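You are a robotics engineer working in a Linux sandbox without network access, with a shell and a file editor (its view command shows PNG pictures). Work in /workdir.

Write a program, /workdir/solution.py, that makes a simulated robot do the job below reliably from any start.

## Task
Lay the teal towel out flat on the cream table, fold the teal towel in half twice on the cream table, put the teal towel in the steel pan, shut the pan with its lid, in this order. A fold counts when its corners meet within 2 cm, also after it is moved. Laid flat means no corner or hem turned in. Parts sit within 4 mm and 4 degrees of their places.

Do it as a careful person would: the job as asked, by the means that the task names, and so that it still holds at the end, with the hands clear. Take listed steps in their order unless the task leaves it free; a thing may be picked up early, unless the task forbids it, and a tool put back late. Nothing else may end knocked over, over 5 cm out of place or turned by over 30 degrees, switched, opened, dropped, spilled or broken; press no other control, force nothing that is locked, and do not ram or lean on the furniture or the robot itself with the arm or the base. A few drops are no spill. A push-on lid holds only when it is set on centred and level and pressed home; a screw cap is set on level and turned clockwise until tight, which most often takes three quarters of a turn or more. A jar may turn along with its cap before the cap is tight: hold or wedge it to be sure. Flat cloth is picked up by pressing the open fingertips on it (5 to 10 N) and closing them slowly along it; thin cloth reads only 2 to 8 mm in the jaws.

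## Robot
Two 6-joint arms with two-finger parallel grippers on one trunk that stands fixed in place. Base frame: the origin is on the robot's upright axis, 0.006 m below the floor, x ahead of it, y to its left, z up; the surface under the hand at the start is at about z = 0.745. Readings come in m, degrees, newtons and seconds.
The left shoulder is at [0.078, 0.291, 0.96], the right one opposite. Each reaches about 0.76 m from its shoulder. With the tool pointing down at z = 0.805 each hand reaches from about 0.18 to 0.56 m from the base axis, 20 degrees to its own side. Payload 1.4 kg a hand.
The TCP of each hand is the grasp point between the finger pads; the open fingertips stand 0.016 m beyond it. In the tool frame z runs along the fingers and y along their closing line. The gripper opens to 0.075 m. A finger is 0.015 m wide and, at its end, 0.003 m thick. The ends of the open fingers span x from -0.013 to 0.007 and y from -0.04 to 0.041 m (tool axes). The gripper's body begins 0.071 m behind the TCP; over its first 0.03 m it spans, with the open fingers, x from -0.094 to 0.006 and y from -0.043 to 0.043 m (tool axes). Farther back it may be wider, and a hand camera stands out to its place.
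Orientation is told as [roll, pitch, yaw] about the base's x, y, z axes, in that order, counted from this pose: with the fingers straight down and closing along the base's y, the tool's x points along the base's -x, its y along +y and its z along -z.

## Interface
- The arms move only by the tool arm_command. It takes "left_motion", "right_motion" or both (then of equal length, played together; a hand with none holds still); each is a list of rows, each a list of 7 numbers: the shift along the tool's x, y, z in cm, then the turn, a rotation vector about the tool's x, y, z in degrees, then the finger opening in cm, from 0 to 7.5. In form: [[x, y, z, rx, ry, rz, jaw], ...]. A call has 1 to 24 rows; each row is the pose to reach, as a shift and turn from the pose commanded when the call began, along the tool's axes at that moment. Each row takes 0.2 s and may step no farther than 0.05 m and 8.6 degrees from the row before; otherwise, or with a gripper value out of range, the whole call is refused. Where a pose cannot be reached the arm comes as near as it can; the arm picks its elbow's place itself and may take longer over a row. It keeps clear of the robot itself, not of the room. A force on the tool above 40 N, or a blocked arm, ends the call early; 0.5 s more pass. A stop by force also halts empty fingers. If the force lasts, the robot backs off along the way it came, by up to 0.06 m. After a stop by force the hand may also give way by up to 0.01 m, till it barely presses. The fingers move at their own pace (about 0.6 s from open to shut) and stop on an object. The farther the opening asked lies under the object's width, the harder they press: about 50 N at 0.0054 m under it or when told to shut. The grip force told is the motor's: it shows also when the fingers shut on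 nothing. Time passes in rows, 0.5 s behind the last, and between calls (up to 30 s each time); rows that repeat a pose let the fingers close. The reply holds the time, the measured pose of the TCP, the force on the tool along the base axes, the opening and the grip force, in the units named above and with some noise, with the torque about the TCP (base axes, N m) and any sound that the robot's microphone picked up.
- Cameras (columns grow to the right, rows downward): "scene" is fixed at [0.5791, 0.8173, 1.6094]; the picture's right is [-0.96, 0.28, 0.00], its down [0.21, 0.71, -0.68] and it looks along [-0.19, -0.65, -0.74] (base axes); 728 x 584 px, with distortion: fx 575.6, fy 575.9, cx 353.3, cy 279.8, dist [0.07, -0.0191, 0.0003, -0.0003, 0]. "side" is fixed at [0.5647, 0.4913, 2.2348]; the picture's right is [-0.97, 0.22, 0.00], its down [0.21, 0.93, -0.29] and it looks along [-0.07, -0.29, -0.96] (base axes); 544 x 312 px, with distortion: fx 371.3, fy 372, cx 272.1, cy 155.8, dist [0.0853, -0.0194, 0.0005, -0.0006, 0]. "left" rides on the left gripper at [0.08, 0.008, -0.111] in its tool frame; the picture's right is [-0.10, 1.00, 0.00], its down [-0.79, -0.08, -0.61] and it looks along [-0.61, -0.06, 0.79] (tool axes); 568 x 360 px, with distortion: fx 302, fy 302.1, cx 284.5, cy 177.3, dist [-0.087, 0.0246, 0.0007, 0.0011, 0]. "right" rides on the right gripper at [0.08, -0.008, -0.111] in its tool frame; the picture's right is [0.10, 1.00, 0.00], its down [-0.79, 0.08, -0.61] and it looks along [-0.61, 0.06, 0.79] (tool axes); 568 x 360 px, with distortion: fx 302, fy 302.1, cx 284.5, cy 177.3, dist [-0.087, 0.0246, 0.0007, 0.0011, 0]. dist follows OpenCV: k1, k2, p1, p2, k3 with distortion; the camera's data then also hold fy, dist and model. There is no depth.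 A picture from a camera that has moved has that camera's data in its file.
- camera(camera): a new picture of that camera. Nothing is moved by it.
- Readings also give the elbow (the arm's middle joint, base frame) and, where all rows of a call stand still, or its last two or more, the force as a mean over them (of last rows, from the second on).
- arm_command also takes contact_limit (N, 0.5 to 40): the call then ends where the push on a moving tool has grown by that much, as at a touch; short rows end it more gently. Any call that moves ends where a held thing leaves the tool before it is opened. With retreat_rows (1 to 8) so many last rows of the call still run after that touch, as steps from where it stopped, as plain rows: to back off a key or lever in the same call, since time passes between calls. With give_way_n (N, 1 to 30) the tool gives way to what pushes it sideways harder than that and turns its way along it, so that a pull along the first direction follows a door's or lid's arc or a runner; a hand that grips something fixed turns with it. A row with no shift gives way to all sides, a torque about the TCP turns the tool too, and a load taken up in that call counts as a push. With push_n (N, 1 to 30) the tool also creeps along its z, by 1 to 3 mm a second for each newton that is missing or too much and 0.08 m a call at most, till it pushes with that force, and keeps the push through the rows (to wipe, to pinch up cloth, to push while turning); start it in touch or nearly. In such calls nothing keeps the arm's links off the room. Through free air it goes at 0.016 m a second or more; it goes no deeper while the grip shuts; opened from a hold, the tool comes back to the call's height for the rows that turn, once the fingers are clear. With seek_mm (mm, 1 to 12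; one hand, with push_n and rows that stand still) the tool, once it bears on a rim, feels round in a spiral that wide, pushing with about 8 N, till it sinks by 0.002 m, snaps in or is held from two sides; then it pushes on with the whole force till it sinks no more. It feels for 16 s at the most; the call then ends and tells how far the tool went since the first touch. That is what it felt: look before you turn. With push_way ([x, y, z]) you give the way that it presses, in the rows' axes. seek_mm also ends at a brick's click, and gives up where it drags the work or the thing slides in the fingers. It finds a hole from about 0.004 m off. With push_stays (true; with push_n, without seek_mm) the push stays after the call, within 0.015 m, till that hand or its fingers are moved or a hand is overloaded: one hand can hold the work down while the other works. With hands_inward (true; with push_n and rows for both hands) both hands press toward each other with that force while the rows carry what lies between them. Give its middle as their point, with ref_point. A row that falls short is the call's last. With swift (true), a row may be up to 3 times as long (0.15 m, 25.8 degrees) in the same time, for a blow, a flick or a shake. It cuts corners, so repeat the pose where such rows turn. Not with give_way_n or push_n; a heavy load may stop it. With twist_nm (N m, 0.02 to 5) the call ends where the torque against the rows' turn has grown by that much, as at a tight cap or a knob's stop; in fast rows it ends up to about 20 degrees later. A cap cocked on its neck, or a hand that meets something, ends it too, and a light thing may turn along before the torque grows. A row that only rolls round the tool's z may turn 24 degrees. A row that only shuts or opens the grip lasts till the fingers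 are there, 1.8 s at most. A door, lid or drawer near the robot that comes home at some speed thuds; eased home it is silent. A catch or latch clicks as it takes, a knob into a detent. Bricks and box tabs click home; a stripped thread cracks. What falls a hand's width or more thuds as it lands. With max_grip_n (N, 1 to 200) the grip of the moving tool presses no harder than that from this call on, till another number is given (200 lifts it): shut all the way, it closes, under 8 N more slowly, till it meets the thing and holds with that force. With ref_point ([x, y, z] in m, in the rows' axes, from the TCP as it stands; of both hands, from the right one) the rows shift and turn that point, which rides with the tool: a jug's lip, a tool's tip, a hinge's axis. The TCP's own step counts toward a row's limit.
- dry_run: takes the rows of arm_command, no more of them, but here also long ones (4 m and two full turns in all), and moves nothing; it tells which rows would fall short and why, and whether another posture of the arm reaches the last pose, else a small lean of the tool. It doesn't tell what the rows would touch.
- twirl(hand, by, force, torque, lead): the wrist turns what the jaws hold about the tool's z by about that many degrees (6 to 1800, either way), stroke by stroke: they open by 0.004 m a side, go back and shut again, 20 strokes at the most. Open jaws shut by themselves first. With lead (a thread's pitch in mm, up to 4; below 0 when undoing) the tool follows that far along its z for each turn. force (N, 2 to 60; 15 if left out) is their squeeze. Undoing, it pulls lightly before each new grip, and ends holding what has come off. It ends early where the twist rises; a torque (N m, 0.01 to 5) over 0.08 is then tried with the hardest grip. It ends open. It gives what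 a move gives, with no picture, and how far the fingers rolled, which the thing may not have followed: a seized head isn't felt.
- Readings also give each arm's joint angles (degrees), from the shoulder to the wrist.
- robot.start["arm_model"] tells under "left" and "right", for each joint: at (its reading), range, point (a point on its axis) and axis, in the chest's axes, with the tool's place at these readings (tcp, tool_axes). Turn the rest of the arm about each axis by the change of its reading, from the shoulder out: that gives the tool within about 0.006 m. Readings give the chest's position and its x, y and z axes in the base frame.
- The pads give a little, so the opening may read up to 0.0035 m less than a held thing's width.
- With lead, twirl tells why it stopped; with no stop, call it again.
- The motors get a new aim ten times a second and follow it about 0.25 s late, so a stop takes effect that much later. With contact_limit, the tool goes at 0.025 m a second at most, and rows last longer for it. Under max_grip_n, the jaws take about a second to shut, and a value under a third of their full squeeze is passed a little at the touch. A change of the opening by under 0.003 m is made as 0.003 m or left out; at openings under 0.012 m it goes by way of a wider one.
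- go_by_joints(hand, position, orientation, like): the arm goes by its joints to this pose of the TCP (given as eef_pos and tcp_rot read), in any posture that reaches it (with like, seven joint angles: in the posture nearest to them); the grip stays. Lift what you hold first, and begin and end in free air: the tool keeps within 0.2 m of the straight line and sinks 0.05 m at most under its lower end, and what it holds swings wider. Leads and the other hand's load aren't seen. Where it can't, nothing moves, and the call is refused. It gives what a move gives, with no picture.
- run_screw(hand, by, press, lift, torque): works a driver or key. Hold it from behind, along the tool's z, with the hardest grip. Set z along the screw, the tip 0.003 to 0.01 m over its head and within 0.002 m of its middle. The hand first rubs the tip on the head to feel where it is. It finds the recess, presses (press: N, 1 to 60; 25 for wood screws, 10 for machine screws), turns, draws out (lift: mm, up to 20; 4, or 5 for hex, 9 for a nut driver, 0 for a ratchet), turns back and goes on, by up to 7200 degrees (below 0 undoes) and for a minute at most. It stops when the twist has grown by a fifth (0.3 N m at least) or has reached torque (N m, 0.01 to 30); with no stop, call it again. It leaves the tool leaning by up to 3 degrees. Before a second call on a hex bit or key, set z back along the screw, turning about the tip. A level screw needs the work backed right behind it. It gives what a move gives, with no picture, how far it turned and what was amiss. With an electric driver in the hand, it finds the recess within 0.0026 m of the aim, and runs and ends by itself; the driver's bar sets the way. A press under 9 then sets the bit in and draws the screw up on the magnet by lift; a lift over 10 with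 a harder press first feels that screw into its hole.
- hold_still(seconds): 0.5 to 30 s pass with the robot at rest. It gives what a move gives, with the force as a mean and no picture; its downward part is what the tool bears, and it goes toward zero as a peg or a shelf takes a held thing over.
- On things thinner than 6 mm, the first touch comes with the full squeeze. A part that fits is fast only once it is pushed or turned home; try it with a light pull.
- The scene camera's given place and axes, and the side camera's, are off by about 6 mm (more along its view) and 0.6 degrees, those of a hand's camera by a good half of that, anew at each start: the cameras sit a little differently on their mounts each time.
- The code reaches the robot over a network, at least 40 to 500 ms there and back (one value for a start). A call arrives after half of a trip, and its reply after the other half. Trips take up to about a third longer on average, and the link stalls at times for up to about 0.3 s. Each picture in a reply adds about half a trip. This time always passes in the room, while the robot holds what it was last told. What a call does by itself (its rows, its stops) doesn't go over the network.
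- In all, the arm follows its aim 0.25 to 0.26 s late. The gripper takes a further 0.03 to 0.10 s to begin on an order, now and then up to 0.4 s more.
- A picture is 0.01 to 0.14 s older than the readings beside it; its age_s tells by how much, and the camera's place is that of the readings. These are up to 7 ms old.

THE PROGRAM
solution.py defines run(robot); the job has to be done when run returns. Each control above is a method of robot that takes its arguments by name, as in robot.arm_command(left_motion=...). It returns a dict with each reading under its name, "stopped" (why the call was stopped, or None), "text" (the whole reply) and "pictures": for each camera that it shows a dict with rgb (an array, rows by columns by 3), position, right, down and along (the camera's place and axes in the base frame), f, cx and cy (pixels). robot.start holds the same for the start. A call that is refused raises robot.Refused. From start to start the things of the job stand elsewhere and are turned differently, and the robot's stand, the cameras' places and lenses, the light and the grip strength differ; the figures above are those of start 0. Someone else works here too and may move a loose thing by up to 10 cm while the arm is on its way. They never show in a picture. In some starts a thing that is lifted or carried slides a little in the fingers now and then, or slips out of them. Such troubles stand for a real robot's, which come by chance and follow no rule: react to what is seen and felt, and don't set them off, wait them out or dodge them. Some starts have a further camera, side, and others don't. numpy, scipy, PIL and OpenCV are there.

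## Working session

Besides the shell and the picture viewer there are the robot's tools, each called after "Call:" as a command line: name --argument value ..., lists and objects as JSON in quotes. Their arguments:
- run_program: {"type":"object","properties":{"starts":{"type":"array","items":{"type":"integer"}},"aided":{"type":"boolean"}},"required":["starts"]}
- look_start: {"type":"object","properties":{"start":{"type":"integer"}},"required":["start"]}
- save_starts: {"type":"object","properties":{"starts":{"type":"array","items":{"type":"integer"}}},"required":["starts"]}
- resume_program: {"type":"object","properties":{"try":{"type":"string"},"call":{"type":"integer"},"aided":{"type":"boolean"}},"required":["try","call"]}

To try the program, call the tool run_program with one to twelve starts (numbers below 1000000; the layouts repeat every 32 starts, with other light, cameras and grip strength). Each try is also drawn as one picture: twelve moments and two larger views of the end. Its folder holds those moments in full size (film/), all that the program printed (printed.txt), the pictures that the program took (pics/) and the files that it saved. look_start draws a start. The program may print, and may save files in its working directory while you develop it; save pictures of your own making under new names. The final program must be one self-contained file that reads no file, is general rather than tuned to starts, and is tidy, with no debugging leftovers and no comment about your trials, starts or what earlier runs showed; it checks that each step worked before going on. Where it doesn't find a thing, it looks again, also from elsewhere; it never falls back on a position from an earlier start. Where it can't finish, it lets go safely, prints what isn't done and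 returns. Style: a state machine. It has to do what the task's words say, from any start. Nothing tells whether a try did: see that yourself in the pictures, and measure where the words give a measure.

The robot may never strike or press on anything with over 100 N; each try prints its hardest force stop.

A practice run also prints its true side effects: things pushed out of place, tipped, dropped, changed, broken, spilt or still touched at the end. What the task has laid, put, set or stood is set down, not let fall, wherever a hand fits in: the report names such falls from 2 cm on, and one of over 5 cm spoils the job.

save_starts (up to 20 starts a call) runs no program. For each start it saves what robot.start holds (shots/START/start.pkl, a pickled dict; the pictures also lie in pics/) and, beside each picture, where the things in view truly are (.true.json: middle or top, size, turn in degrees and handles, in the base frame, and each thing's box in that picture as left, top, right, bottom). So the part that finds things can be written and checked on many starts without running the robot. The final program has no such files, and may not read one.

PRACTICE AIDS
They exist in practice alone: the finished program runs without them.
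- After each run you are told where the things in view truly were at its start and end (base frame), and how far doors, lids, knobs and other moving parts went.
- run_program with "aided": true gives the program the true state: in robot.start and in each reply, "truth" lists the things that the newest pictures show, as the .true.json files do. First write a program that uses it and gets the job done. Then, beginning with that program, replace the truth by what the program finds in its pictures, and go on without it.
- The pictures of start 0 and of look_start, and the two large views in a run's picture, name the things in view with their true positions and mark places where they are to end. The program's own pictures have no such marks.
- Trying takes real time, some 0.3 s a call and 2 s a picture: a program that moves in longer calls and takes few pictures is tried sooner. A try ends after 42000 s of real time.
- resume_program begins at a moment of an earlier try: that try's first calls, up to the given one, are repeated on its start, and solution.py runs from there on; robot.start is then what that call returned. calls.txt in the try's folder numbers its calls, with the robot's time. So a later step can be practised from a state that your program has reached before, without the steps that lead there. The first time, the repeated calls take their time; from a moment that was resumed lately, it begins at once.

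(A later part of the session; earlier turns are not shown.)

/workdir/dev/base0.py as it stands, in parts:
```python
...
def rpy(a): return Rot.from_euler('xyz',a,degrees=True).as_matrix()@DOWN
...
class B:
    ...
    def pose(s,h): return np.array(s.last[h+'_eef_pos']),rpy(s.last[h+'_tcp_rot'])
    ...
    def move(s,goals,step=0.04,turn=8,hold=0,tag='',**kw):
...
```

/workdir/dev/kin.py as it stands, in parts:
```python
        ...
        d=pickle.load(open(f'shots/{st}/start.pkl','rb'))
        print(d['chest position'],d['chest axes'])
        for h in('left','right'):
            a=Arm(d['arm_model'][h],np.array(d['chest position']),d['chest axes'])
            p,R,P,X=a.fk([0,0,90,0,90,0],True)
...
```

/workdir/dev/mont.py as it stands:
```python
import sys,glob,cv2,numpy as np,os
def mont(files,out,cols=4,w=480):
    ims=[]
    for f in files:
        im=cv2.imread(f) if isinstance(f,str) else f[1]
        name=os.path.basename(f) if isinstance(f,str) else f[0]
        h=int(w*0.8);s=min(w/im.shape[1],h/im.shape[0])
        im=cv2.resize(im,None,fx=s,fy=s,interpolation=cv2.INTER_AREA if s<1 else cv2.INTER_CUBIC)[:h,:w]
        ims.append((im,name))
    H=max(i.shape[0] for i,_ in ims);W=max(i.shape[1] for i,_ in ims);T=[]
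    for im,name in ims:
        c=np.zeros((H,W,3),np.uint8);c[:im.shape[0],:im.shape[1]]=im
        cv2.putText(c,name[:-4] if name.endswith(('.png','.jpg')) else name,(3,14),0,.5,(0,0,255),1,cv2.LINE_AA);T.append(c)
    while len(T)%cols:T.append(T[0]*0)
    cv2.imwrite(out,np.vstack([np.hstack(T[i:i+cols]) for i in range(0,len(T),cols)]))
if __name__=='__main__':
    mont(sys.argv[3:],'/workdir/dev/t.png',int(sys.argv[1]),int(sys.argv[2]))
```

View /workdir/dev/t.png

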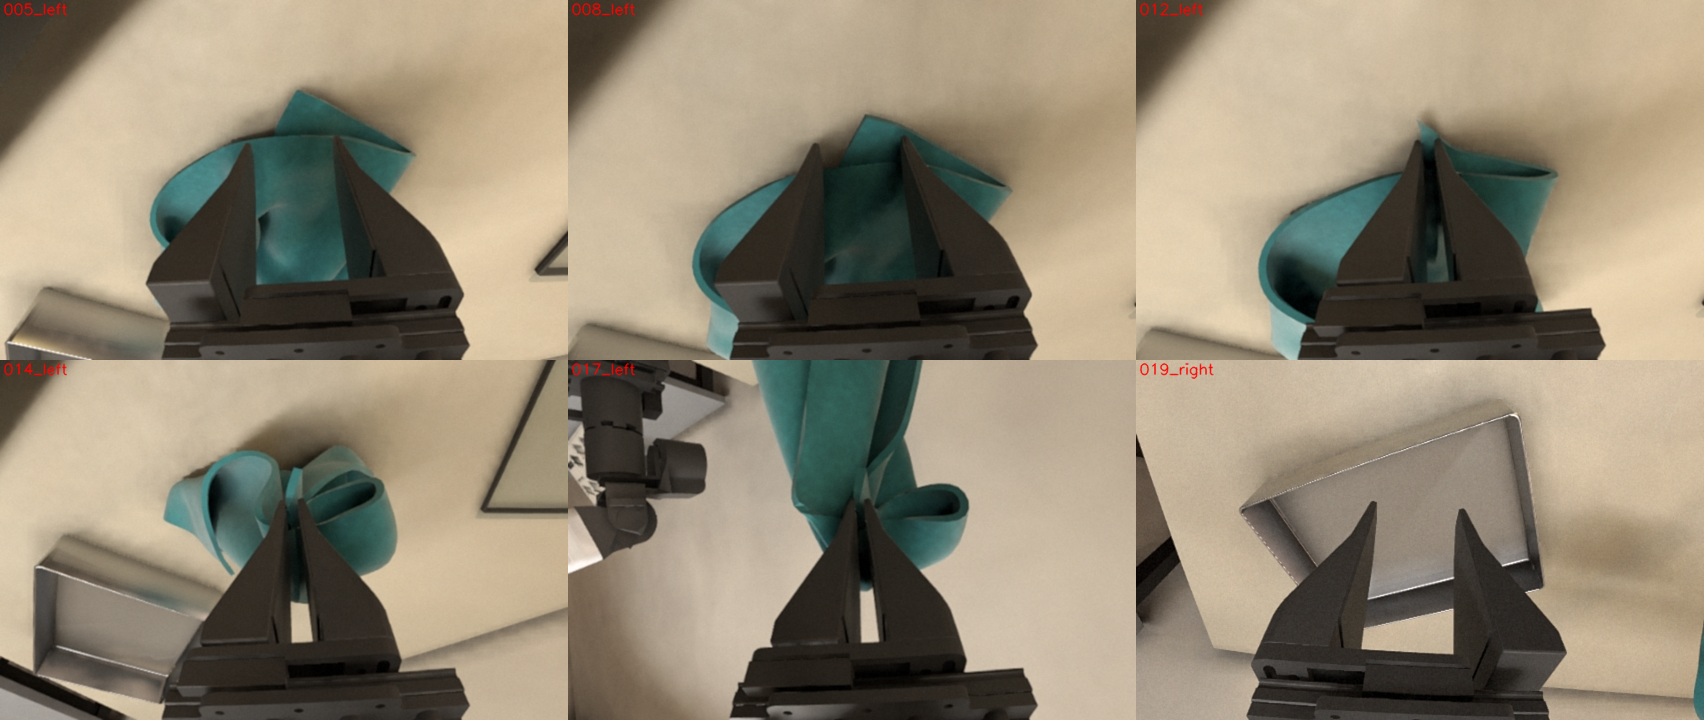

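```bash
cd /workdir; cat > dev/ik0.py <<'E'
SHOULDER = {"left": np.array([0.06, 0.30, 0.96]), "right": np.array([0.06, -0.30, 0.96])}
UPPER, FORE, BEND = 0.264, np.hypot(0.245, 0.06), np.arctan2(0.06, 0.245)
def ik(hand,p,R):
    x,z=R[:,0],R[:,2]
    W=p-0.1664*z-0.044*x-SHOULDER[hand]
    az=np.arctan2(W[1],W[0]);rad=np.array([np.cos(az),np.sin(az),0]);side=np.array([-rad[1],rad[0],0])
    pitch=np.arctan2(-z[2],z@rad);swing=np.arcsin(z@side)
    r=np.hypot(W[0],W[1])-.02-.074*np.cos(pitch);h=W[2]+.074*np.sin(pitch);d=np.hypot(r,h)
    if d>.505 or d<.12:return None
    a1=np.arctan2(h,r)+np.arccos((UPPER**2+d*d-FORE**2)/(2*UPPER*d))
    fp=BEND-np.arctan2(h-UPPER*np.sin(a1),r-UPPER*np.cos(a1))
    x0=-np.sin(pitch)*rad-np.cos(pitch)*np.array([0,0,1.])
    q=np.degrees([az,np.pi/2-a1,fp+a1,pitch-fp,swing,np.arctan2(x@np.cross(z,x0),x@x0)])
    if abs(q[3])>85 or abs(q[5])>114 or q[2]>170:return None
    return q
E
cat dev/base0.py dev/ik0.py > solution.py; cat >> solution.py <<'E'
def run(robot):
    import sys
    sys.stdout=open('log.txt','w')
    b=B(robot);T=robot.start['truth'];lid=[x for x in T if 'lid' in x['name']][0];c=np.array(lid['centre']);c[2]-=.02
    print(ik('left',*b.pose('left')),b.last['left_joint angles'])
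    rng=np.random.default_rng(1);P=[]
    while len(P)<22:
        p=np.array([rng.uniform(.22,.6),rng.uniform(0,.6),rng.uniform(.88,1.05)]);e=[rng.uniform(-25,25),rng.uniform(-25,25),rng.uniform(-100,100)];R=rpy(e)
        q=ik('left',p,R)
        if q is None or abs(q[5])>100:continue
        cam=p+R@[.08,.008,-.111];d=R.T@(c-cam);n=np.linalg.norm(d)
        if n<.5 and d@[-.45,-.05,.89]/n>np.cos(np.radians(9)):P.append((e[2],p,R))
    P.sort(key=lambda x:x[0]);log=[]
    b.move({'right':([.3,-.4,.96],rpy([0,0,0]),.075)})
    for _,p,R in P:
        b.move({'left':(p,R,.075)});r=robot.camera(camera='left')
        log.append(dict(read={k:v for k,v in b.last.items()},pic=r['pictures']['left'],cmd=b.cmd['left']))
    pickle.dump((T,log),open('log.pkl','wb'));sys.stdout.flush()
E
```

```text
(no output)
```

Call:
run_program --starts '[1,8,18,22]' --aided true

```text
start 1: the program ran to its end; ended at 39 s after 45 calls; force stops 0; side effects: none; picture: runs/004_start1/film.png
truly, at the start (base frame, m): teal towel middle [0.364, 0.027, 0.758], its own corners [[0.459, 0.082, 0.742], [0.357, -0.034, 0.739], [0.39, 0.007, 0.799], [0.259, 0.131, 0.74]], 28% lying open; cream table top [0.472, 0.017, 0.737], turned -96.0 degrees; steel pan top [0.435, -0.306, 0.741], turned -156.0 degrees; steel pan middle [0.435, -0.306, 0.767], turned -156.0 degrees; clear pan lid middle [0.51, 0.393, 0.757], turned 53.0 degrees
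truly, at the end (base frame, m): teal towel middle [0.364, 0.027, 0.758], its own corners [[0.459, 0.082, 0.742], [0.357, -0.034, 0.739], [0.39, 0.007, 0.799], [0.259, 0.131, 0.74]], 28% lying open; cream table top [0.472, 0.017, 0.737], turned -96.0 degrees; steel pan top [0.435, -0.306, 0.741], turned -156.0 degrees; steel pan middle [0.435, -0.306, 0.767], turned -156.0 degrees; clear pan lid middle [0.51, 0.393, 0.757], turned 53.0 degrees

start 8: the program ran to its end; ended at 44 s after 45 calls; force stops 0; side effects: none; picture: runs/004_start8/film.png
truly, at the start (base frame, m): teal towel middle [0.359, 0.004, 0.754], its own corners [[0.449, 0.057, 0.735], [0.354, -0.08, 0.734], [0.424, -0.041, 0.757], [0.253, 0.111, 0.734]], 25% lying open; cream table top [0.524, 0.01, 0.731], turned -84.0 degrees; steel pan top [0.532, -0.296, 0.735], turned 1.0 degrees; steel pan middle [0.532, -0.296, 0.761], turned 1.0 degrees; clear pan lid middle [0.536, 0.352, 0.751], turned 111.0 degrees
truly, at the end (base frame, m): teal towel middle [0.359, 0.004, 0.754], its own corners [[0.449, 0.057, 0.735], [0.354, -0.08, 0.734], [0.424, -0.041, 0.757], [0.253, 0.111, 0.734]], 25% lying open; cream table top [0.524, 0.01, 0.731], turned -84.0 degrees; steel pan top [0.532, -0.296, 0.735], turned 1.0 degrees; steel pan middle [0.532, -0.296, 0.761], turned 1.0 degrees; clear pan lid middle [0.536, 0.352, 0.751], turned 111.0 degrees

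start 18: the program ran to its end; ended at 53 s after 45 calls; force stops 0; side effects: none; picture: runs/004_start18/film.png
truly, at the start (base frame, m): teal towel middle [0.374, -0.101, 0.769], its own corners [[0.48, -0.064, 0.753], [0.379, -0.18, 0.759], [0.397, -0.125, 0.807], [0.293, 0.019, 0.75]], 27% lying open; cream table top [0.498, -0.192, 0.747], turned -102.0 degrees; steel pan top [0.407, -0.546, 0.751], turned -73.0 degrees; steel pan middle [0.407, -0.546, 0.777], turned -73.0 degrees; clear pan lid middle [0.463, 0.158, 0.767], turned 169.0 degrees
truly, at the end (base frame, m): teal towel middle [0.374, -0.101, 0.769], its own corners [[0.48, -0.064, 0.753], [0.379, -0.18, 0.759], [0.397, -0.125, 0.807], [0.293, 0.019, 0.75]], 27% lying open; cream table top [0.498, -0.192, 0.747], turned -102.0 degrees; steel pan top [0.407, -0.546, 0.751], turned -73.0 degrees; steel pan middle [0.407, -0.546, 0.777], turned -73.0 degrees; clear pan lid middle [0.463, 0.158, 0.767], turned 169.0 degrees

start 22: the program ran to its end; ended at 39 s after 45 calls; force stops 0; side effects: none; picture: runs/004_start22/film.png
truly, at the start (base frame, m): teal towel middle [0.382, -0.055, 0.761], its own corners [[0.438, 0.035, 0.743], [0.421, -0.129, 0.742], [0.436, -0.069, 0.796], [0.243, 0.002, 0.743]], 27% lying open; cream table top [0.531, -0.041, 0.74], turned -84.0 degrees; steel pan top [0.553, -0.374, 0.744], turned 149.0 degrees; steel pan middle [0.553, -0.374, 0.77], turned 149.0 degrees; clear pan lid middle [0.56, 0.263, 0.76], turned 95.0 degrees
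truly, at the end (base frame, m): teal towel middle [0.382, -0.055, 0.761], its own corners [[0.438, 0.035, 0.743], [0.421, -0.129, 0.742], [0.436, -0.069, 0.796], [0.243, 0.002, 0.743]], 27% lying open; cream table top [0.531, -0.041, 0.74], turned -84.0 degrees; steel pan top [0.553, -0.374, 0.744], turned 149.0 degrees; steel pan middle [0.553, -0.374, 0.77], turned 149.0 degrees; clear pan lid middle [0.56, 0.263, 0.76], turned 95.0 degrees
```

```bash
cd /workdir; ls -la --time-style=full-iso runs/*/log.pkl; cut -c1-170 runs/*_start8/log.txt
```

```text
-rw-r--r-- 1 agent agent 13569548 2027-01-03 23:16:24.846034169 +0000 runs/004_start1/log.pkl
-rw-r--r-- 1 agent agent 13569467 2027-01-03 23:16:34.130034613 +0000 runs/004_start18/log.pkl
-rw-r--r-- 1 agent agent 13569613 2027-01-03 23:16:24.806034167 +0000 runs/004_start22/log.pkl
-rw-r--r-- 1 agent agent 13569621 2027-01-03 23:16:30.574034443 +0000 runs/004_start8/log.pkl
[30.6298  5.1802 89.5045 84.7013  0.4506 30.5303] [-30.7, 5.2, 0.0, 89.5, 84.7, 90.4, -30.6]
 t=2.3 real=1.1 right p=[ 0.2988 -0.4011  0.9606] err=[-1.2 -1.1  0.6] rerr=[-0.3  0.1  0. ] F=[-3.7, 2.1, -1.4] o=0.0749 g=0.1 st=None pics=[]
 t=5.6 real=1.7 left p=[0.5248 0.3322 0.9087] err=[-2.7952  1.1946  1.2983] rerr=[-0.4  0.1  0.3] F=[-6.7, 1.4, -1.0] o=0.0749 g=0.0 st=None pics=[]
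 t=7.7 real=1.2 left p=[0.4328 0.4068 0.9337] err=[ 0.0569 -0.809  -0.6037] rerr=[ 0.2  0.4 -0.5] F=[3.7, 0.4, 1.0] o=0.0749 g=0.0 st=None pics=[]
 t=9.6 real=1.0 left p=[0.4905 0.3341 0.9521] err=[-1.6005  0.1763  0.1591] rerr=[-0.5 -0.  -0.2] F=[-7.1, 2.3, -1.9] o=0.0749 g=0.1 st=None pics=[]
 t=11.7 real=1.2 left p=[0.4226 0.5173 0.8921] err=[-0.2362 -1.2974 -0.1525] rerr=[ 0.5 -0.   0.3] F=[-4.4, -3.5, -1.8] o=0.0749 g=0.1 st=None pics=[]
 t=13.5 real=1.0 left p=[0.4029 0.3851 0.9446] err=[ 1.7857  1.4168 -0.6826] rerr=[-0.2 -0.3 -0.4] F=[3.7, 1.0, 1.2] o=0.0749 g=0.1 st=None pics=[]
 t=15.0 real=0.9 left p=[0.4149 0.3279 0.906 ] err=[-0.1094  0.4228  0.5204] rerr=[-0.1 -0.3 -0.1] F=[-5.1, 1.6, -0.5] o=0.0749 g=0.1 st=None pics=[]
 t=17.0 real=1.1 left p=[0.3458 0.4706 0.9322] err=[ 0.5019 -2.4572  0.6569] rerr=[ 0.3 -0.2  0. ] F=[-3.9, -2.6, -1.7] o=0.0749 g=0.1 st=None pics=[]
 t=18.9 real=1.1 left p=[0.4735 0.3413 0.8825] err=[-1.0351 -0.4181 -0.1107] rerr=[-0.4 -0.3 -0.4] F=[-7.5, 0.5, -2.1] o=0.0749 g=0.1 st=None pics=[]
 t=20.7 real=1.0 left p=[0.3512 0.2997 0.9201] err=[0.4453 0.579  0.2184] rerr=[-0.   0.5 -0.1] F=[2.9, -0.1, 0.9] o=0.0749 g=0.0 st=None pics=[]
 t=22.4 real=1.0 left p=[0.3305 0.3612 1.0351] err=[-0.5006 -0.6136 -1.3117] rerr=[ 0.3 -0.1  0.3] F=[-2.8, -1.7, -3.0] o=0.0749 g=0.1 st=None pics=[]
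 t=24.1 real=1.0 left p=[0.4399 0.355  0.938 ] err=[-2.8406  0.2444  0.3958] rerr=[-0.4  0.1 -0.2] F=[-6.3, -0.4, -2.7] o=0.0749 g=0.1 st=None pics=[]
 t=25.9 real=1.0 left p=[0.3362 0.2814 0.9869] err=[2.3225 0.2862 0.2333] rerr=[-0.2 -0.3 -0. ] F=[-0.2, 1.8, -1.2] o=0.0749 g=0.0 st=None pics=[]
 t=27.6 real=1.0 left p=[0.4425 0.2406 0.8873] err=[-2.1937  0.5819  1.5616] rerr=[-0.2  0.3 -0. ] F=[-4.8, 2.5, -0.1] o=0.0749 g=0.0 st=None pics=[]
 t=29.7 real=1.1 left p=[0.3758 0.3393 1.0102] err=[-0.4002  0.2008  0.0668] rerr=[ 0.4 -0.2  0.2] F=[-5.0, -2.2, -2.4] o=0.0749 g=0.0 st=None pics=[]
 t=31.3 real=0.7 left p=[0.3879 0.3593 1.033 ] err=[-0.3319  0.8517 -1.3443] rerr=[-0.2  0.2 -0.2] F=[-2.6, -0.2, -4.1] o=0.0749 g=0.1 st=None pics=[]
 t=32.8 real=0.8 left p=[0.3555 0.335  0.9453] err=[-0.1046 -0.1537 -0.966 ] rerr=[ 0.3  0.1 -0.4] F=[1.3, -0.2, 0.8] o=0.0749 g=0.1 st=None pics=[]
 t=34.4 real=0.7 left p=[0.4248 0.3735 0.9785] err=[-1.6947 -1.25   -0.43  ] rerr=[ 0.2 -0.2 -0.2] F=[-4.8, -2.4, -2.4] o=0.0749 g=0.0 st=None pics=[]
 t=36.4 real=1.2 left p=[0.392  0.1775 0.9752] err=[-0.9799 -0.4505  0.4473] rerr=[-0.3 -0.3 -0.2] F=[-5.0, 2.4, -3.0] o=0.0749 g=0.0 st=None pics=[]
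 t=38.4 real=1.2 left p=[0.3532 0.2067 1.0176] err=[-0.4099 -1.7015  0.3459] rerr=[-0.3  0.6 -0.4] F=[2.8, -2.2, 2.2] o=0.0749 g=0.0 st=None pics=[]
 t=40.3 real=1.2 left p=[0.5165 0.2457 0.9233] err=[-2.0206 -1.812  -0.0287] rerr=[ 0.2 -0.2 -0.3] F=[-7.2, -0.1, -3.2] o=0.0749 g=0.0 st=None pics=[]
 t=41.8 real=0.9 left p=[0.5226 0.2844 0.9906] err=[-0.6769 -0.5952 -2.6316] rerr=[ 0.4  0.4 -0.3] F=[4.3, 0.3, 1.3] o=0.0749 g=0.1 st=None pics=[]
 t=43.4 real=0.9 left p=[0.4639 0.3315 0.9122] err=[ 0.6581 -1.0403  1.6684] rerr=[ 0.4 -0.2  0.2] F=[-1.1, 0.3, 0.4] o=0.0749 g=0.0 st=None pics=[]
```

```bash
cd /workdir/runs; python3 /workdir/dev/mont.py 2 852 $(ls 004_start8/pics/*_left.png | sed -n '5p;9p') $(ls 004_start18/pics/*_left.png | sed -n '6p;12p')
```

```text
(no output)
```

View /workdir/dev/t.png

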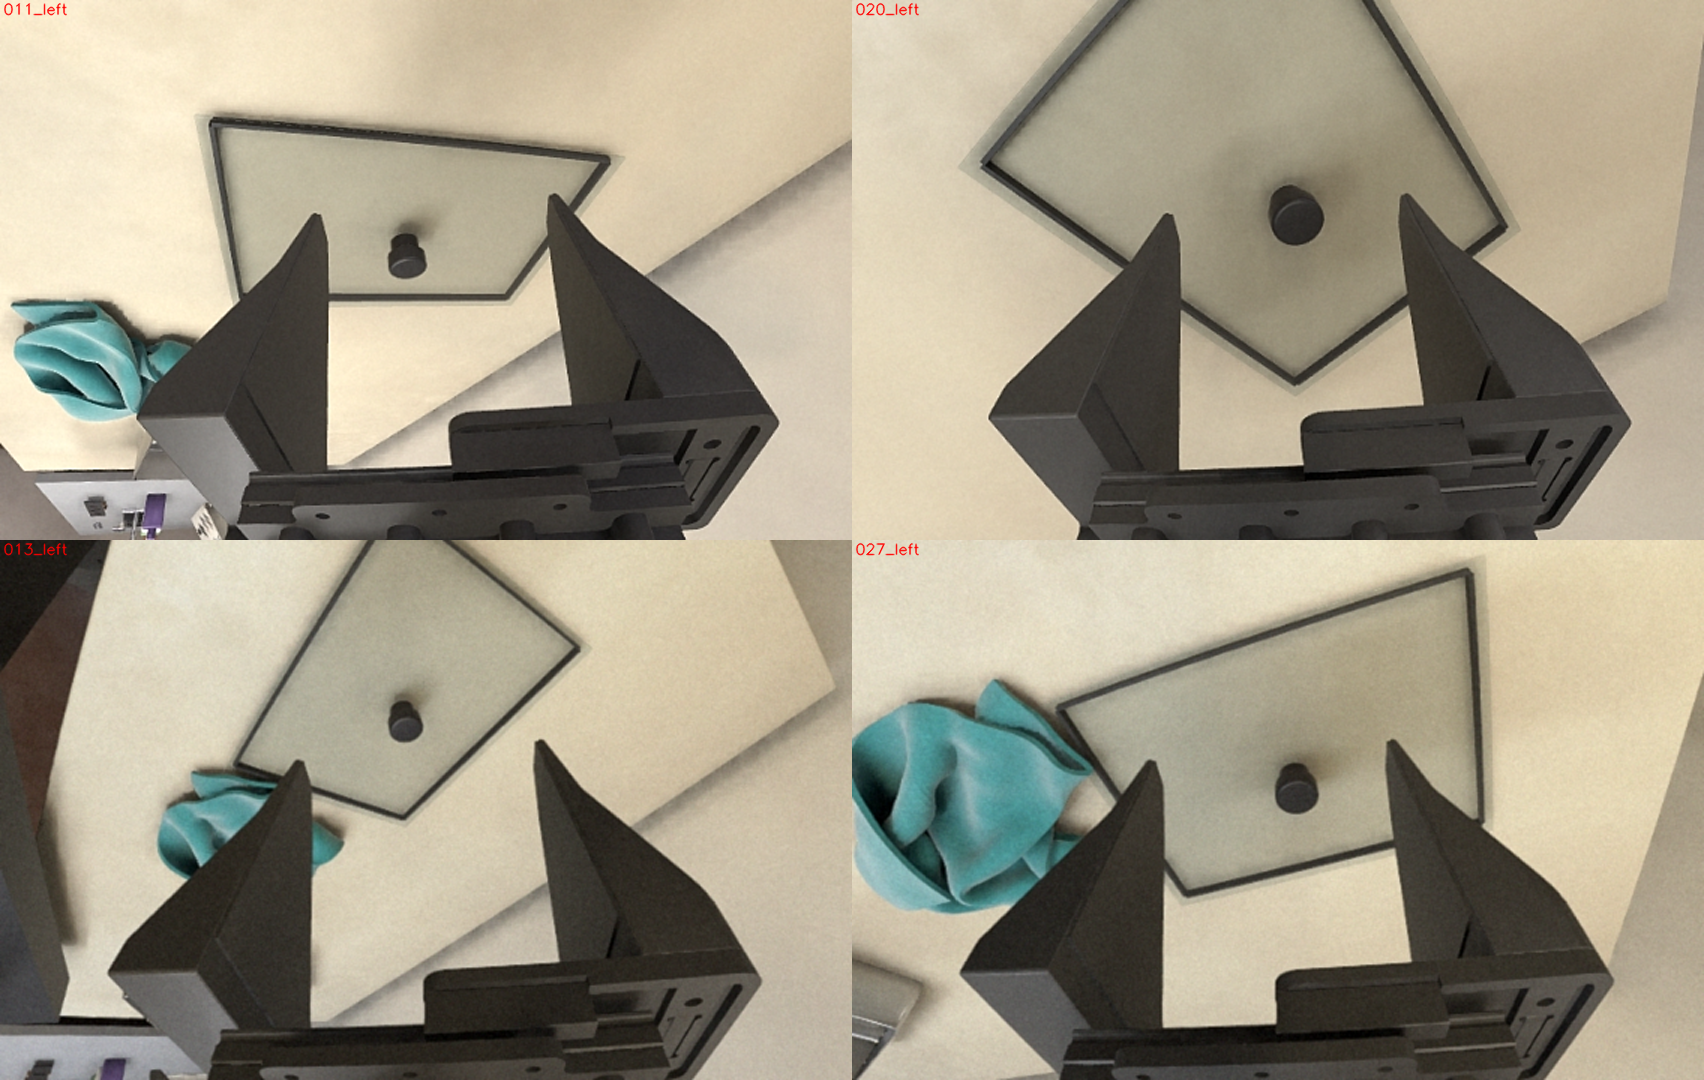

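```bash
cd /workdir; cat > dev/err1.py <<'E'
import numpy as np, pickle, cv2, sys
from scipy.spatial.transform import Rotation as Rot
from scipy.optimize import least_squares
from scipy import ndimage as ndi
exec(open('dev/base0.py').read());exec(open('dev/ik0.py').read())
def proj(pic,C,M,X):
    q=(X-C)@M;x=q[...,0]/q[...,2];y=q[...,1]/q[...,2];k1,k2,p1,p2,k3=pic['dist'];r=x*x+y*y;g=1+k1*r+k2*r*r
    return np.stack([pic['f']*(x*g+2*p1*x*y+p2*(r+2*x*x))+pic['cx'],pic['fy']*(y*g+p1*(r+2*y*y)+2*p2*x*y)+pic['cy']],-1)
def ring(a,b,z,n=24):
    c=np.array([[a,b,z],[-a,b,z],[-a,-b,z],[a,-b,z]]);t=np.linspace(.05,.95,n)[:,None]
    P=np.vstack([c[i]*(1-t)+c[(i+1)%4]*t for i in range(4)]);D=np.repeat(np.roll(c,-1,0)-c,n,0)
    return P,D/np.linalg.norm(D,axis=1)[:,None]
def samp(im,uv): return ndi.map_coordinates(im,[uv[...,1],uv[...,0]],order=1,cval=0)
for st in (1,8,18,22):
    T,log=pickle.load(open(f'runs/004_start{st}/log.pkl','rb'))
    lid=[x for x in T if 'lid' in x['name']][0];c=np.array(lid['centre']);c[2]=lid['foot_top_z'][0];RL=Rot.from_euler('z',lid['yaw'],degrees=True).as_matrix()
    obs=[]
    for e in log:
        pic=e['pic'];g=np.log(cv2.GaussianBlur(pic['rgb'].mean(2).astype(np.float32),(0,0),.7)+10)
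        bh=cv2.morphologyEx(g,cv2.MORPH_BLACKHAT,cv2.getStructuringElement(cv2.MORPH_ELLIPSE,(15,15)))
        bl=cv2.GaussianBlur(bh,(0,0),4)
        C=np.array(pic['position']);M=Rot.from_matrix(np.stack([pic['right'],pic['down'],pic['along']],1)).as_matrix()
        tp=np.array(e['read']['left_eef_pos']);TR=rpy(e['read']['left_tcp_rot'])
        P0,D=ring(.108,.143,.0025);P=P0@RL.T+c;D=D@RL.T
        def cam(x):
            R=Rot.from_rotvec(x[:3],degrees=True).as_matrix();return tp+R@(C-tp)+np.array(x[3:])/1000,R@M
        G=np.arange(-7,7.1,1)
        best=max(((samp(bl,proj(pic,*cam([i,j,k,0,0,0]),P[::2])).mean(),i,j,k) for i in G for j in G for k in G))
        x=np.array([*best[1:],0,0,0.])
        for w in (14,8,7):
            uv=proj(pic,*cam(x),P);t=proj(pic,*cam(x),P+D*.001)-uv;n=np.stack([-t[:,1],t[:,0]],1);n/=np.linalg.norm(n,axis=1)[:,None]
            s=np.arange(-w,w+.1,.5);pr=samp(bh,uv[:,None]+s[None,:,None]*n[:,None]);mx=pr.max(1);ww=np.clip(pr-mx[:,None]*.5,0,None)
            off=(ww*s).sum(1)/(ww.sum(1)+1e-9);ok=(mx>.4)&(ww[:,0]==0)&(ww[:,-1]==0);tg=uv+off[:,None]*n
            r=least_squares(lambda x:np.r_[((proj(pic,*cam(x),P)-tg)*n).sum(1)[ok],x[3:]/10],x,loss='cauchy',f_scale=.7);x=r.x
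        good=ok.copy();good[ok]=abs(r.fun[:-3])<1
        obs.append((pic,C,M,tp,TR,good,tg,n,e['read']['left_joint angles']))
        if st in (8,): print(st,good.sum(),round(np.median(abs(r.fun)),2),'base',x.round(1),'tool',(TR.T@x[:3]).round(1),(TR.T@x[3:]).round(1),ik('left',tp,TR).round())
    pickle.dump((c,lid['yaw'],obs),open(f'dev/obs{st}.pkl','wb'))
    def res(x,mode):
        out=[];P=ring(*(np.array([.108,.143])+x[6:8]/1000),.0025)[0]@Rot.from_euler('z',lid['yaw']+x[8],degrees=True).as_matrix().T+c+x[9:12]/1000
        for pic,C,M,tp,TR,good,tg,n,q in obs:
            if good.sum()<35: continue
            R=Rot.from_rotvec(TR@x[:3]+mode*x[12:15],degrees=True).as_matrix()
            out.append(((proj(pic,tp+R@(C-tp)+TR@x[3:6]/1000,R@M,P)-tg)*n).sum(1)[good])
        return np.r_[np.concatenate(out),x*.01]
    for mode in (0,1):
        r=least_squares(res,np.zeros(15),args=(mode,));print(st,mode,'rms',np.sqrt(np.mean(r.fun**2)).round(2),r.x.round(1))
E
python3 dev/err1.py
```

```text
1 0 rms 0.75 [ 0.2 -0.5  0.6  2.6 -4.9 -2.9 -0.9 -1.2  0.2 -2.2  1.3 -0.3  0.   0.   0. ]
1 1 rms 0.61 [ 0.1  0.1  1.  -0.4 -4.8 -4.3 -1.  -1.   0.3  1.3  1.1  1.8 -0.2 -0.8  0.4]
8 48 0.12 base [-2.5  1.4  2.4 -2.7  3.3  1.7] tool [ 1.8 -2.7 -1.8] [ 3.3 -3.3 -0.5] [-9. 44. 66. 70. 22. 91.]
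8 71 0.14 base [-2.9  0.5  1.7 -7.2 -1.4  2.3] tool [ 1.3 -2.  -2.5] [ 0.9 -6.2 -4.4] [ 10.  11. 105.  46.  -1.  80.]
8 73 0.09 base [-2.3  0.7  2.2 -4.5 -2.5  0.9] tool [ 2.5 -0.9 -1.9] [ 0.7 -4.5 -2.5] [-9. 37. 68. 70. 26. 51.]
8 83 0.11 base [-2.9 -0.4  2.2 -6.8 -1.6  2.8] tool [ 0.7 -2.2 -2.9] [ 1.7 -5.9 -4.3] [ 32.  27.  90.  53. -17.  84.]
8 89 0.05 base [-3.1  0.2  1.4 -5.4 -3.5  1.6] tool [ 2.3 -1.  -2.3] [ 1.7 -4.9 -4.1] [  2.   6. 110.  43.  14.  44.]
8 76 0.04 base [-2.6  0.2  2.1 -4.  -4.8  2.2] tool [ 2.4  0.  -2.4] [ 2.  -4.8 -4.1] [-5. 22. 97. 53. 17. 16.]
8 84 0.04 base [-2.8 -0.4  2.  -3.1 -3.3  6.5] tool [ 1.8 -1.4 -2.6] [-0.3 -4.4 -6.6] [ 33.  11. 103.  57. -16.  51.]
8 65 0.11 base [-2.2 -0.   2.5 -3.1 -6.2  2.2] tool [ 2.2  0.  -2.4] [ 1.5 -6.1 -3.7] [-1. 44. 67. 68. 14. 14.]
8 85 0.04 base [-2.7  0.3  1.3 -5.  -5.5  0.5] tool [ 1.9  0.6 -2.2] [ 3.  -5.2 -4.4] [-14.  -5. 127.  35.  25.  -0.]
8 86 0.04 base [-2.7  0.2  1.9 -3.3 -4.9  8.6] tool [ 2.1 -0.4 -2.4] [ 0.3 -5.9 -8.6] [15.  0. 91. 77. -9. 23.]
8 63 0.05 base [-2.5  0.   2.2 -1.  -5.1  4.4] tool [ 2.1  0.8 -2.5] [ 0.9 -4.1 -5.4] [ 4. 26. 81. 63. 10. -4.]
8 85 0.04 base [-2.3  0.2  2.1 -0.9 -6.1  5.4] tool [ 1.5  1.4 -2.4] [ 1.3 -4.5 -6.7] [ -8.   1. 101.  69.  15. -28.]
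8 58 0.04 base [-2.2  0.3  2.  -0.4 -5.1  2.4] tool [ 0.8  1.8 -2.2] [ 1.7 -3.5 -4.2] [-15.  26.  94.  51.  25. -45.]
8 87 0.05 base [-2.4  0.4  2.2  2.9 -1.4 11.9] tool [ 1.8  0.7 -2.6] [-1.2 -7.2 -9.9] [ 21.  15.  84.  78. -23. -14.]
8 68 0.04 base [-2.6  0.1  2.3  1.8 -2.1 10. ] tool [ 1.8  1.1 -2.7] [-1.6 -4.4 -9.3] [ 16.  14.  76.  79.  -7. -18.]
8 82 0.04 base [-2.4  0.3  2.   2.9 -1.5 10.9] tool [ 1.5  1.2 -2.5] [-0.  -6.9 -9. ] [ 22.   8. 108.  58. -20. -28.]
8 75 0.05 base [-2.5  0.4  2.1  4.4  0.  11.1] tool [ 1.5  1.3 -2.6] [-1.7 -7.3 -9.3] [ 24.  25.  78.  72. -22. -28.]
8 81 0.04 base [-1.5  0.6  2.7  4.1 -5.   6.1] tool [-0.1  1.9 -2.6] [ 0.6 -5.6 -6.9] [-19.  24.  75.  84.  11. -75.]
8 93 0.04 base [-2.1  1.   1.5  0.2 -3.8  8.7] tool [-0.9  1.6 -2. ] [ 1.8 -4.2 -8.3] [-17. -11. 109.  62.  14. -93.]
8 70 0.12 base [-1.7  0.7  2.1  4.5 -0.7  6.8] tool [-0.4  1.5 -2.3] [ 0.4 -5.2 -6.4] [ -0.  40.  64.  71.  -3. -83.]
8 70 0.07 base [-2.1  0.9  1.9  4.   2.1  9.1] tool [-0.8  1.5 -2.5] [-0.  -6.3 -8. ] [  7.  30.  69.  68. -10. -92.]
8 74 0.14 base [-2.7  1.1  2.1  5.4  5.8 10.9] tool [-0.4  2.1 -2.9] [ -0.3  -8.1 -10.8] [ 20.  27.  95.  53. -25. -80.]
8 0 rms 3.02 [ 0.8 -0.1 -1.7  3.2 -2.6 -8.1  1.8  3.7 -0.4  3.8  7.3 -1.7  0.   0.   0. ]
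8 1 rms 1.53 [ 0.2 -0.7  0.   2.3 -5.6 -3.7  0.5  0.4  0.4  0.8 -3.  -2.4 -3.   0.5  2.4]
18 0 rms 3.02 [ 0.5 -1.5  0.1 -1.   4.2  2.5 -4.3 -4.2 -0.8 -2.8  8.2  6.   0.   0.   0. ]
18 1 rms 1.64 [-0.7 -0.2  1.9 -4.8 -1.1 -3.8 -2.6 -2.9 -0.6  1.1 -0.8  9.8 -2.4 -0.9  1.6]
22 0 rms 2.64 [ 0.1  1.4 -2.5 -7.3 -5.4  7.9  1.6  4.3 -0.2 16.2 -2.9 -3.1  0.   0.   0. ]
22 1 rms 2.16 [ 0.4 -0.5 -1.9  1.  -4.8 10.4  2.2  2.4 -0.2  4.1 -1.9 -8.8  0.   2.9  0.6]
```

```bash
cd /workdir; cat > dev/err2.py <<'E'
src=open('dev/err1.py').read();exec(src[:src.index('for st in')])
sys.path.insert(0,'dev');from kin import Arm
d=pickle.load(open('shots/1/start.pkl','rb'));A=Arm(d['arm_model']['left'],np.array(d['chest position']),d['chest axes'])
for st in (1,8,18,22):
    c,yaw,obs=pickle.load(open(f'dev/obs{st}.pkl','rb'))
    obs=[o for o in obs if o[5].sum()>=35]
    J=[]
    for o in obs:
        p,R,P,X=A.fk(np.array(o[-1])[[0,1,3,4,5,6]],True);J.append((X.T,np.cross(X,p-P).T*np.pi/180))
    def res(x,mode):
        out=[];P=ring(*(np.array([.108,.143])+x[6:8]/1000),.0025)[0]@Rot.from_euler('z',yaw+x[8],degrees=True).as_matrix().T+c+x[9:12]/1000
        for (pic,C,M,tp,TR,good,tg,n,q),(Jw,Jv) in zip(obs,J):
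            R=Rot.from_rotvec(TR@x[:3]+Jw@x[12:18],degrees=True).as_matrix()
            dp=[0,Jv@x[12:18],Jv@x[18:24]][mode]
            out.append(((proj(pic,tp+dp+R@(C-tp)+TR@x[3:6]/1000,R@M,P)-tg)*n).sum(1)[good])
        return np.r_[np.concatenate(out),x*.1,x[8]*3,x[:3]]
    for mode in (0,1,2):
        r=least_squares(res,np.zeros(24),args=(mode,));x=r.x.round(1);print(st,mode,'rms',np.sqrt(np.mean(r.fun**2)).round(2),'mount',x[:6],'size',x[6:8],'lid',x[8:12],'q',x[12:18],x[18:] if mode==2 else '')
E
python3 dev/err2.py
```

```text
1 0 rms 0.6 mount [ 0.1  0.   0.2  0.2 -5.  -2.7] size [-0.8 -0.9] lid [ 0.1  1.1  0.9 -0.6] q [-0.1 -0.2 -0.2 -0.2 -0.4 -0.7] 
1 1 rms 0.63 mount [ 0.1 -0.2  0.1  1.5 -5.6 -2.3] size [-0.5 -0.6] lid [0.1 1.7 1.8 0.3] q [-0.2 -0.2 -0.1 -0.2 -0.3 -0.7] 
1 2 rms 0.56 mount [ 0.1  0.   0.3 -0.6 -4.2 -2.5] size [-1.2 -1.1] lid [ 0.2 -0.1  0.9  3.3] q [-0.2 -0.3 -0.3 -0.3 -0.4 -0.6] [ 0.1  0.1 -0.7  1.3  0.3  1. ]
8 0 rms 0.86 mount [ 0.2 -0.5  0.6  1.  -5.3 -4.7] size [-0.2 -0.1] lid [-0.4  0.5 -2.6  0.1] q [-0.9  0.2  0.2  0.2 -2.4  1.8] 
8 1 rms 0.46 mount [ 0.  -0.3  0.2 -0.4 -3.9 -5.6] size [-0.8 -0.9] lid [-0.1 -2.2 -3.3 -2.6] q [-0.5  0.5  0.3  0.1 -2.   2.1] 
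8 2 rms 0.45 mount [ 0.  -0.2  0.2 -0.6 -6.4 -6. ] size [-0.9 -1. ] lid [-0.1 -3.  -3.1 -2.3] q [-0.5  0.3  0.3  0.3 -2.   2.1] [-0.5  0.6  0.1  0.5 -2.1 -1.2]
18 0 rms 0.86 mount [-0.1 -0.6 -0.2 -0.7  1.1 -3. ] size [-1.2 -0.9] lid [-0.8  0.7 -0.5  4.1] q [-0.9 -0.4 -0.4 -0.4 -1.6 -1.3] 
18 1 rms 0.57 mount [-0.1 -0.6 -0.2  0.5  0.9 -3.2] size [-0.9 -0.1] lid [0.1 4.1 3.6 0.1] q [-1.2 -0.2  0.7 -1.5 -1.5 -0.7] 
18 2 rms 0.54 mount [-0.  -0.6 -0.2  0.6  2.4 -3.2] size [-0.8 -0.1] lid [0.2 4.4 3.9 0. ] q [-1.1 -0.3 -0.3 -0.3 -1.3 -0.6] [-1.4 -0.2  0.7 -1.5 -2.   1. ]
22 0 rms 1.35 mount [ 0.3 -0.7  0.3 -0.6 -5.   7.4] size [ 0.  -1.1] lid [-0.3 -2.2 -3.1  0.5] q [-0.4  1.2  1.2  1.2 -0.5  2.3] 
22 1 rms 0.63 mount [ 0.1 -0.4 -0.1 -2.7 -3.   4.7] size [-0.9 -1.3] lid [ -0.2 -11.2  -0.9   2.2] q [-0.3  0.3 -0.1  2.7 -0.5  2.2] 
22 2 rms 0.61 mount [ 0.1 -0.2 -0.1 -3.3 -4.8  3.9] size [-0.9 -1.3] lid [  0.1 -11.9   1.    2.7] q [-0.5  0.9  0.9  0.9 -0.5  2.1] [-0.5  0.6 -0.4  3.3 -0.5 -0.3]
```

```bash
cd /workdir; mkdir -p src; cat > src/00_head.py <<'E'
"""Spread a towel, fold it twice, lay it in a pan and shut the pan with its lid.

The job is a state machine (class Job, at the end). Every state looks before it acts, and the
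state after it checks the result. Lengths are in metres, in the base frame; angles are in
radians unless a name or a comment says degrees.
"""
import itertools
from dataclasses import dataclass, replace

import cv2
import numpy as np
from scipy import ndimage
from scipy.optimize import least_squares
from scipy.spatial.transform import Rotation

HANDS = ("left", "right")
OTHER = {"left": "right", "right": "left"}
SIDE = {"left": 1.0, "right": -1.0}
DEG = np.pi / 180
UP = np.array([0.0, 0.0, 1.0])
E
cat > src/10_geometry.py <<'E'


# ---------------------------------------------------------------- geometry

def unit(v):
    return v / np.maximum(np.linalg.norm(v, axis=-1, keepdims=True), 1e-9)


def length(v):
    return np.linalg.norm(v, axis=-1)


def heading(angle):
    return np.array([np.cos(angle), np.sin(angle)])


def bearing(v):
    return np.arctan2(v[..., 1], v[..., 0])


def leftward(v):
    return np.stack([-v[..., 1], v[..., 0]], axis=-1)


def wrap(angle, period=2 * np.pi):
    return (angle + period / 2) % period - period / 2


def at_height(xy, z):
    xy = np.asarray(xy, float)[..., :2]
    return np.concatenate([xy, np.full(xy.shape[:-1] + (1,), z)], axis=-1)


def turn(vector):
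    """Matrix of a rotation vector."""
    return cv2.Rodrigues(np.asarray(vector, float))[0]


def turn_vector(matrix):
    return Rotation.from_matrix(matrix).as_rotvec()


def rectangle(centre, angle, half):
    """Corners, anticlockwise."""
    u = heading(angle)
    signs = np.array([[1, 1], [-1, 1], [-1, -1], [1, -1]]) * half
    return np.asarray(centre)[:2] + signs @ np.array([u, leftward(u)])


def segment_distance(points, a, b):
    share = np.sum((points - a) * (b - a), -1) / np.maximum(np.sum((b - a) ** 2, -1), 1e-12)
    return length(points - a - np.clip(share, 0, 1)[..., None] * (b - a))


@dataclass
class Pose:
    """A place and, as columns, three axes."""
    p: np.ndarray
    axes: np.ndarray

    def to_base(self, points):
        return np.asarray(points) @ self.axes.T + self.p

    def from_base(self, points):
        return (np.asarray(points) - self.p) @ self.axes

    def __matmul__(self, other):
        return Pose(self.to_base(other.p), self.axes @ other.axes)

    def inverse(self):
        return Pose(-self.p @ self.axes, self.axes.T)

    def shifted(self, by):
        return Pose(self.p + by, self.axes)

    def nudged(self, error):
        """Shifted by error[:3] and turned by error[3:], in its own axes."""
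        return self @ Pose(error[:3], turn(error[3:]))

    def towards(self, other, share):
        return Pose(self.p + share * (other.p - self.p),
                    self.axes @ turn(share * turn_vector(self.axes.T @ other.axes)))

    @property
    def yaw(self):
        return bearing(self.axes[:, 0])


def level_pose(xy, z, yaw):
    return Pose(at_height(xy, z), turn(UP * yaw))


# ---------------------------------------------------------------- the robot's build

SHOULDER = {hand: np.array([0.06, 0.30 * SIDE[hand], 0.96]) for hand in HANDS}
SHOULDER_LINK, UPPER_ARM, WRIST_LINK = 0.02, 0.264, 0.074
FOREARM, FOREARM_BEND = np.hypot(0.245, 0.06), np.arctan2(0.06, 0.245)
WRIST_TO_TCP = np.array([0.044, 0.0, 0.1664])
FINGERTIP = 0.016
JAW_OPEN = 0.075
TOOL_DOWN = np.diag([-1.0, 1.0, -1.0])
# A posture: swing of the arm, shoulder, elbow, wrist pitch, wrist sway, roll.
POSTURE_LOW = np.array([-140, -60, 20, -88, -80, -118]) * DEG
POSTURE_HIGH = np.array([140, 110, 168, 88, 80, 118]) * DEG
# Balls (x, y, z, radius) that fill the hand, in the tool's axes.
HAND_BALLS = np.array([
    [-0.006, 0, -0.005, 0.016], [-0.018, 0, -0.035, 0.028], [-0.025, 0, -0.075, 0.036],
    [-0.063, 0, -0.080, 0.036], [-0.044, 0.045, -0.078, 0.028], [-0.044, -0.045, -0.078, 0.028],
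    [-0.044, 0, -0.120, 0.036], [-0.044, 0, -0.166, 0.042], [0.005, 0, -0.125, 0.016],
    [0.040, 0, -0.120, 0.016], [0.082, 0, -0.115, 0.026]])
DECK = np.array([[-0.14, -0.42, 0.85], [0.13, 0.42, 0.895]])


def forward(hand, posture):
    """Pose of the TCP and the places of the arm's joints."""
    swing, shoulder, elbow, wrist, sway, roll = posture
    out = np.array([np.cos(swing), np.sin(swing), 0.0])
    side = np.array([-out[1], out[0], 0.0])

    def dipped(angle):
        return np.cos(angle) * out - np.sin(angle) * UP

    fore = shoulder + elbow - np.pi / 2
    link, x = dipped(fore + wrist), dipped(fore + wrist + np.pi / 2)
    joints = np.cumsum([SHOULDER[hand] + SHOULDER_LINK * out, UPPER_ARM * dipped(shoulder - np.pi / 2),
                        FOREARM * dipped(fore - FOREARM_BEND), WRIST_LINK * link, -0.07 * x], axis=0)
    z = np.cos(sway) * link + np.sin(sway) * side
    y = np.cos(sway) * side - np.sin(sway) * link
    axes = np.array([np.cos(roll) * x + np.sin(roll) * y, np.cos(roll) * y - np.sin(roll) * x, z]).T
    return Pose(joints[3] + axes @ WRIST_TO_TCP, axes), joints


def posture_for(hand, pose):
    """The elbow-up posture for a pose; beyond reach, the stretched one."""
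    x, z = pose.axes[:, 0], pose.axes[:, 2]
    wrist = pose.p - pose.axes @ WRIST_TO_TCP - SHOULDER[hand]
    swing = np.arctan2(wrist[1], wrist[0])
    out = np.array([np.cos(swing), np.sin(swing), 0.0])
    side = np.array([-out[1], out[0], 0.0])
    pitch, sway = np.arctan2(-z[2], z @ out), np.arcsin(np.clip(z @ side, -1, 1))
    ahead = wrist @ out - SHOULDER_LINK - WRIST_LINK * np.cos(pitch)
    above = wrist[2] + WRIST_LINK * np.sin(pitch)
    span = np.hypot(ahead, above)
    rise = np.arctan2(above, ahead) + np.arccos(
        min(1.0, (UPPER_ARM ** 2 + span ** 2 - FOREARM ** 2) / (2 * UPPER_ARM * span)))
    fore = FOREARM_BEND - np.arctan2(above - UPPER_ARM * np.sin(rise), ahead - UPPER_ARM * np.cos(rise))
    link = np.cos(pitch) * out - np.sin(pitch) * UP
    roll = np.arctan2(x @ (np.cos(sway) * side - np.sin(sway) * link),
                      x @ (-np.sin(pitch) * out - np.cos(pitch) * UP))
    return np.array([swing, np.pi / 2 - rise, fore + rise, pitch - fore, sway, roll])


def slack(posture):
    """Angle left to the nearest end of a joint."""
    return min(np.min(posture - POSTURE_LOW), np.min(POSTURE_HIGH - posture))


def arm_balls(hand, posture):
    """Balls (x, y, z, radius) that fill the arm; those of the hand come first."""
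    pose, joints = forward(hand, posture)
    share = np.linspace(0, 1, 6)[:, None]
    centres = np.vstack([pose.to_base(HAND_BALLS[:, :3]), joints[0] + share * (joints[1] - joints[0]),
                         joints[1] + 0.055 * UP * (1 - share) + share * (joints[2] - joints[1]), joints[4]])
    return np.column_stack([centres, np.r_[HAND_BALLS[:, 3], np.full(13, 0.046)]])


def ball_gap(first, second):
    return np.min(length(first[:, None, :3] - second[None, :, :3]) - first[:, None, 3] - second[None, :, 3])


def box_gap(centres, radii, box):
    return np.min(length(centres - np.clip(centres, *box)) - radii)
E
cat > src/20_camera.py <<'E'


# ---------------------------------------------------------------- pictures

class Picture:
    """A picture with its lens and the pose of its camera (axes: right, down, along)."""

    def __init__(self, name, data):
        self.name = name
        self.rgb = np.asarray(data["rgb"], np.uint8)
        self.focal = np.array([data["f"], data.get("fy", data["f"])], float)
        self.middle = np.array([data["cx"], data["cy"]], float)
        self.dist = np.asarray(data.get("dist", np.zeros(5)), float)
        axes = np.column_stack([data["right"], data["down"], data["along"]])
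        self.told = Pose(np.asarray(data["position"], float), turn(turn_vector(axes)))
        self.camera = self.told
        self.posture = None
        self.hidden = np.zeros(self.rgb.shape[:2], np.uint8)

    def project(self, points, camera=None):
        local = (camera or self.camera).from_base(points)
        x, y = np.moveaxis(local[..., :2] / np.maximum(local[..., 2:], 1e-3), -1, 0)
        k1, k2, p1, p2, k3 = self.dist
        r2 = np.minimum(x * x + y * y, 1.8)
        xy = np.clip(x * y, -1, 1)
        gain = 1 + r2 * (k1 + r2 * (k2 + r2 * k3))
        bent = np.stack([x * gain + 2 * p1 * xy + p2 * (r2 + 2 * np.minimum(x * x, 1.8)),
                         y * gain + 2 * p2 * xy + p1 * (r2 + 2 * np.minimum(y * y, 1.8))], axis=-1)
        return np.clip(bent * self.focal + self.middle, -2e4, 2e4)

    def rays(self, pixels):
        bent = (np.asarray(pixels, float).reshape(-1, 1, 2) - self.middle) / self.focal
        straight = cv2.undistortPoints(bent, np.eye(3), self.dist)[:, 0]
        return unit(at_height(straight, 1.0) @ self.camera.axes.T)

    def on_level(self, pixels, z):
        rays = self.rays(pixels)
        return self.camera.p + rays * (z - self.camera.p[2]) / np.minimum(rays[:, 2:], -1e-3)

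    def hide_balls(self, balls):
        for ball, pixel, local in zip(balls, self.project(balls[:, :3]), self.camera.from_base(balls[:, :3])):
            if local[2] > 0.45 * length(local):
                radius = self.focal[0] * ball[3] * length(local) / local[2] ** 2
                cv2.circle(self.hidden, pixel.round().astype(int).tolist(), int(radius), 1, -1)

    def hide_hull(self, points):
        cv2.fillConvexPoly(self.hidden, cv2.convexHull(self.project(points).round().astype(np.int32)), 1)

    def log_grey(self):
        return np.log(cv2.GaussianBlur(self.rgb.mean(axis=2, dtype=np.float32), (0, 0), 0.7) + 8)


def sample(image, pixels, outside=0.0):
    pixels = np.asarray(pixels, np.float32)
    values = cv2.remap(np.asarray(image, np.float32), pixels.reshape(-1, pixels.shape[-2], 2), None,
                       cv2.INTER_LINEAR, borderValue=(outside,) * 3)
    return values.reshape(pixels.shape[:-1] + image.shape[2:])
E
cat > dev/load.py <<'E'
import glob,pickle,json,sys,time
sys.path.insert(0,'/workdir/dev')
from mont import mont
for f in sorted(glob.glob('/workdir/src/*.py')): exec(compile(open(f).read(),f,'exec'))
np.set_printoptions(precision=3,suppress=True,linewidth=200)
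SHOTS=sorted(int(f.split('/')[-1]) for f in glob.glob('/workdir/shots/*'))
def shot(s):
    d=pickle.load(open(f'/workdir/shots/{s}/start.pkl','rb'))
    t=json.load(open(f'/workdir/shots/{s}/pics/000_scene.true.json'))['things']
    return d,{x['name'].split()[-1]:x for x in t}
def rpose(d,h): return Pose(np.array(d[h+'_eef_pos']),Rotation.from_euler('xyz',d[h+'_tcp_rot'],degrees=True).as_matrix()@TOOL_DOWN)
E
cat > dev/t1.py <<'E'
exec(open('dev/load.py').read())
ims=[]
for s in (0,2,4,13,15,19):
    d,t=shot(s);p=Picture('scene',d['pictures']['scene'])
    for h in HANDS:
        q=posture_for(h,rpose(d,h));assert length(forward(h,q)[0].p-rpose(d,h).p)<1e-6 and abs(forward(h,q)[0].axes-rpose(d,h).axes).max()<1e-6
        p.hide_balls(arm_balls(h,q))
    p.hide_hull(np.array(list(itertools.product(*DECK.T))))
    im=p.rgb[...,::-1].copy();cv2.drawContours(im,cv2.findContours(p.hidden,cv2.RETR_LIST,1)[0],-1,(0,255,0),1);ims.append((str(s),im))
mont(ims,'dev/t.png',3,600)
E
python3 dev/t1.py
```

```text
(no output)
```

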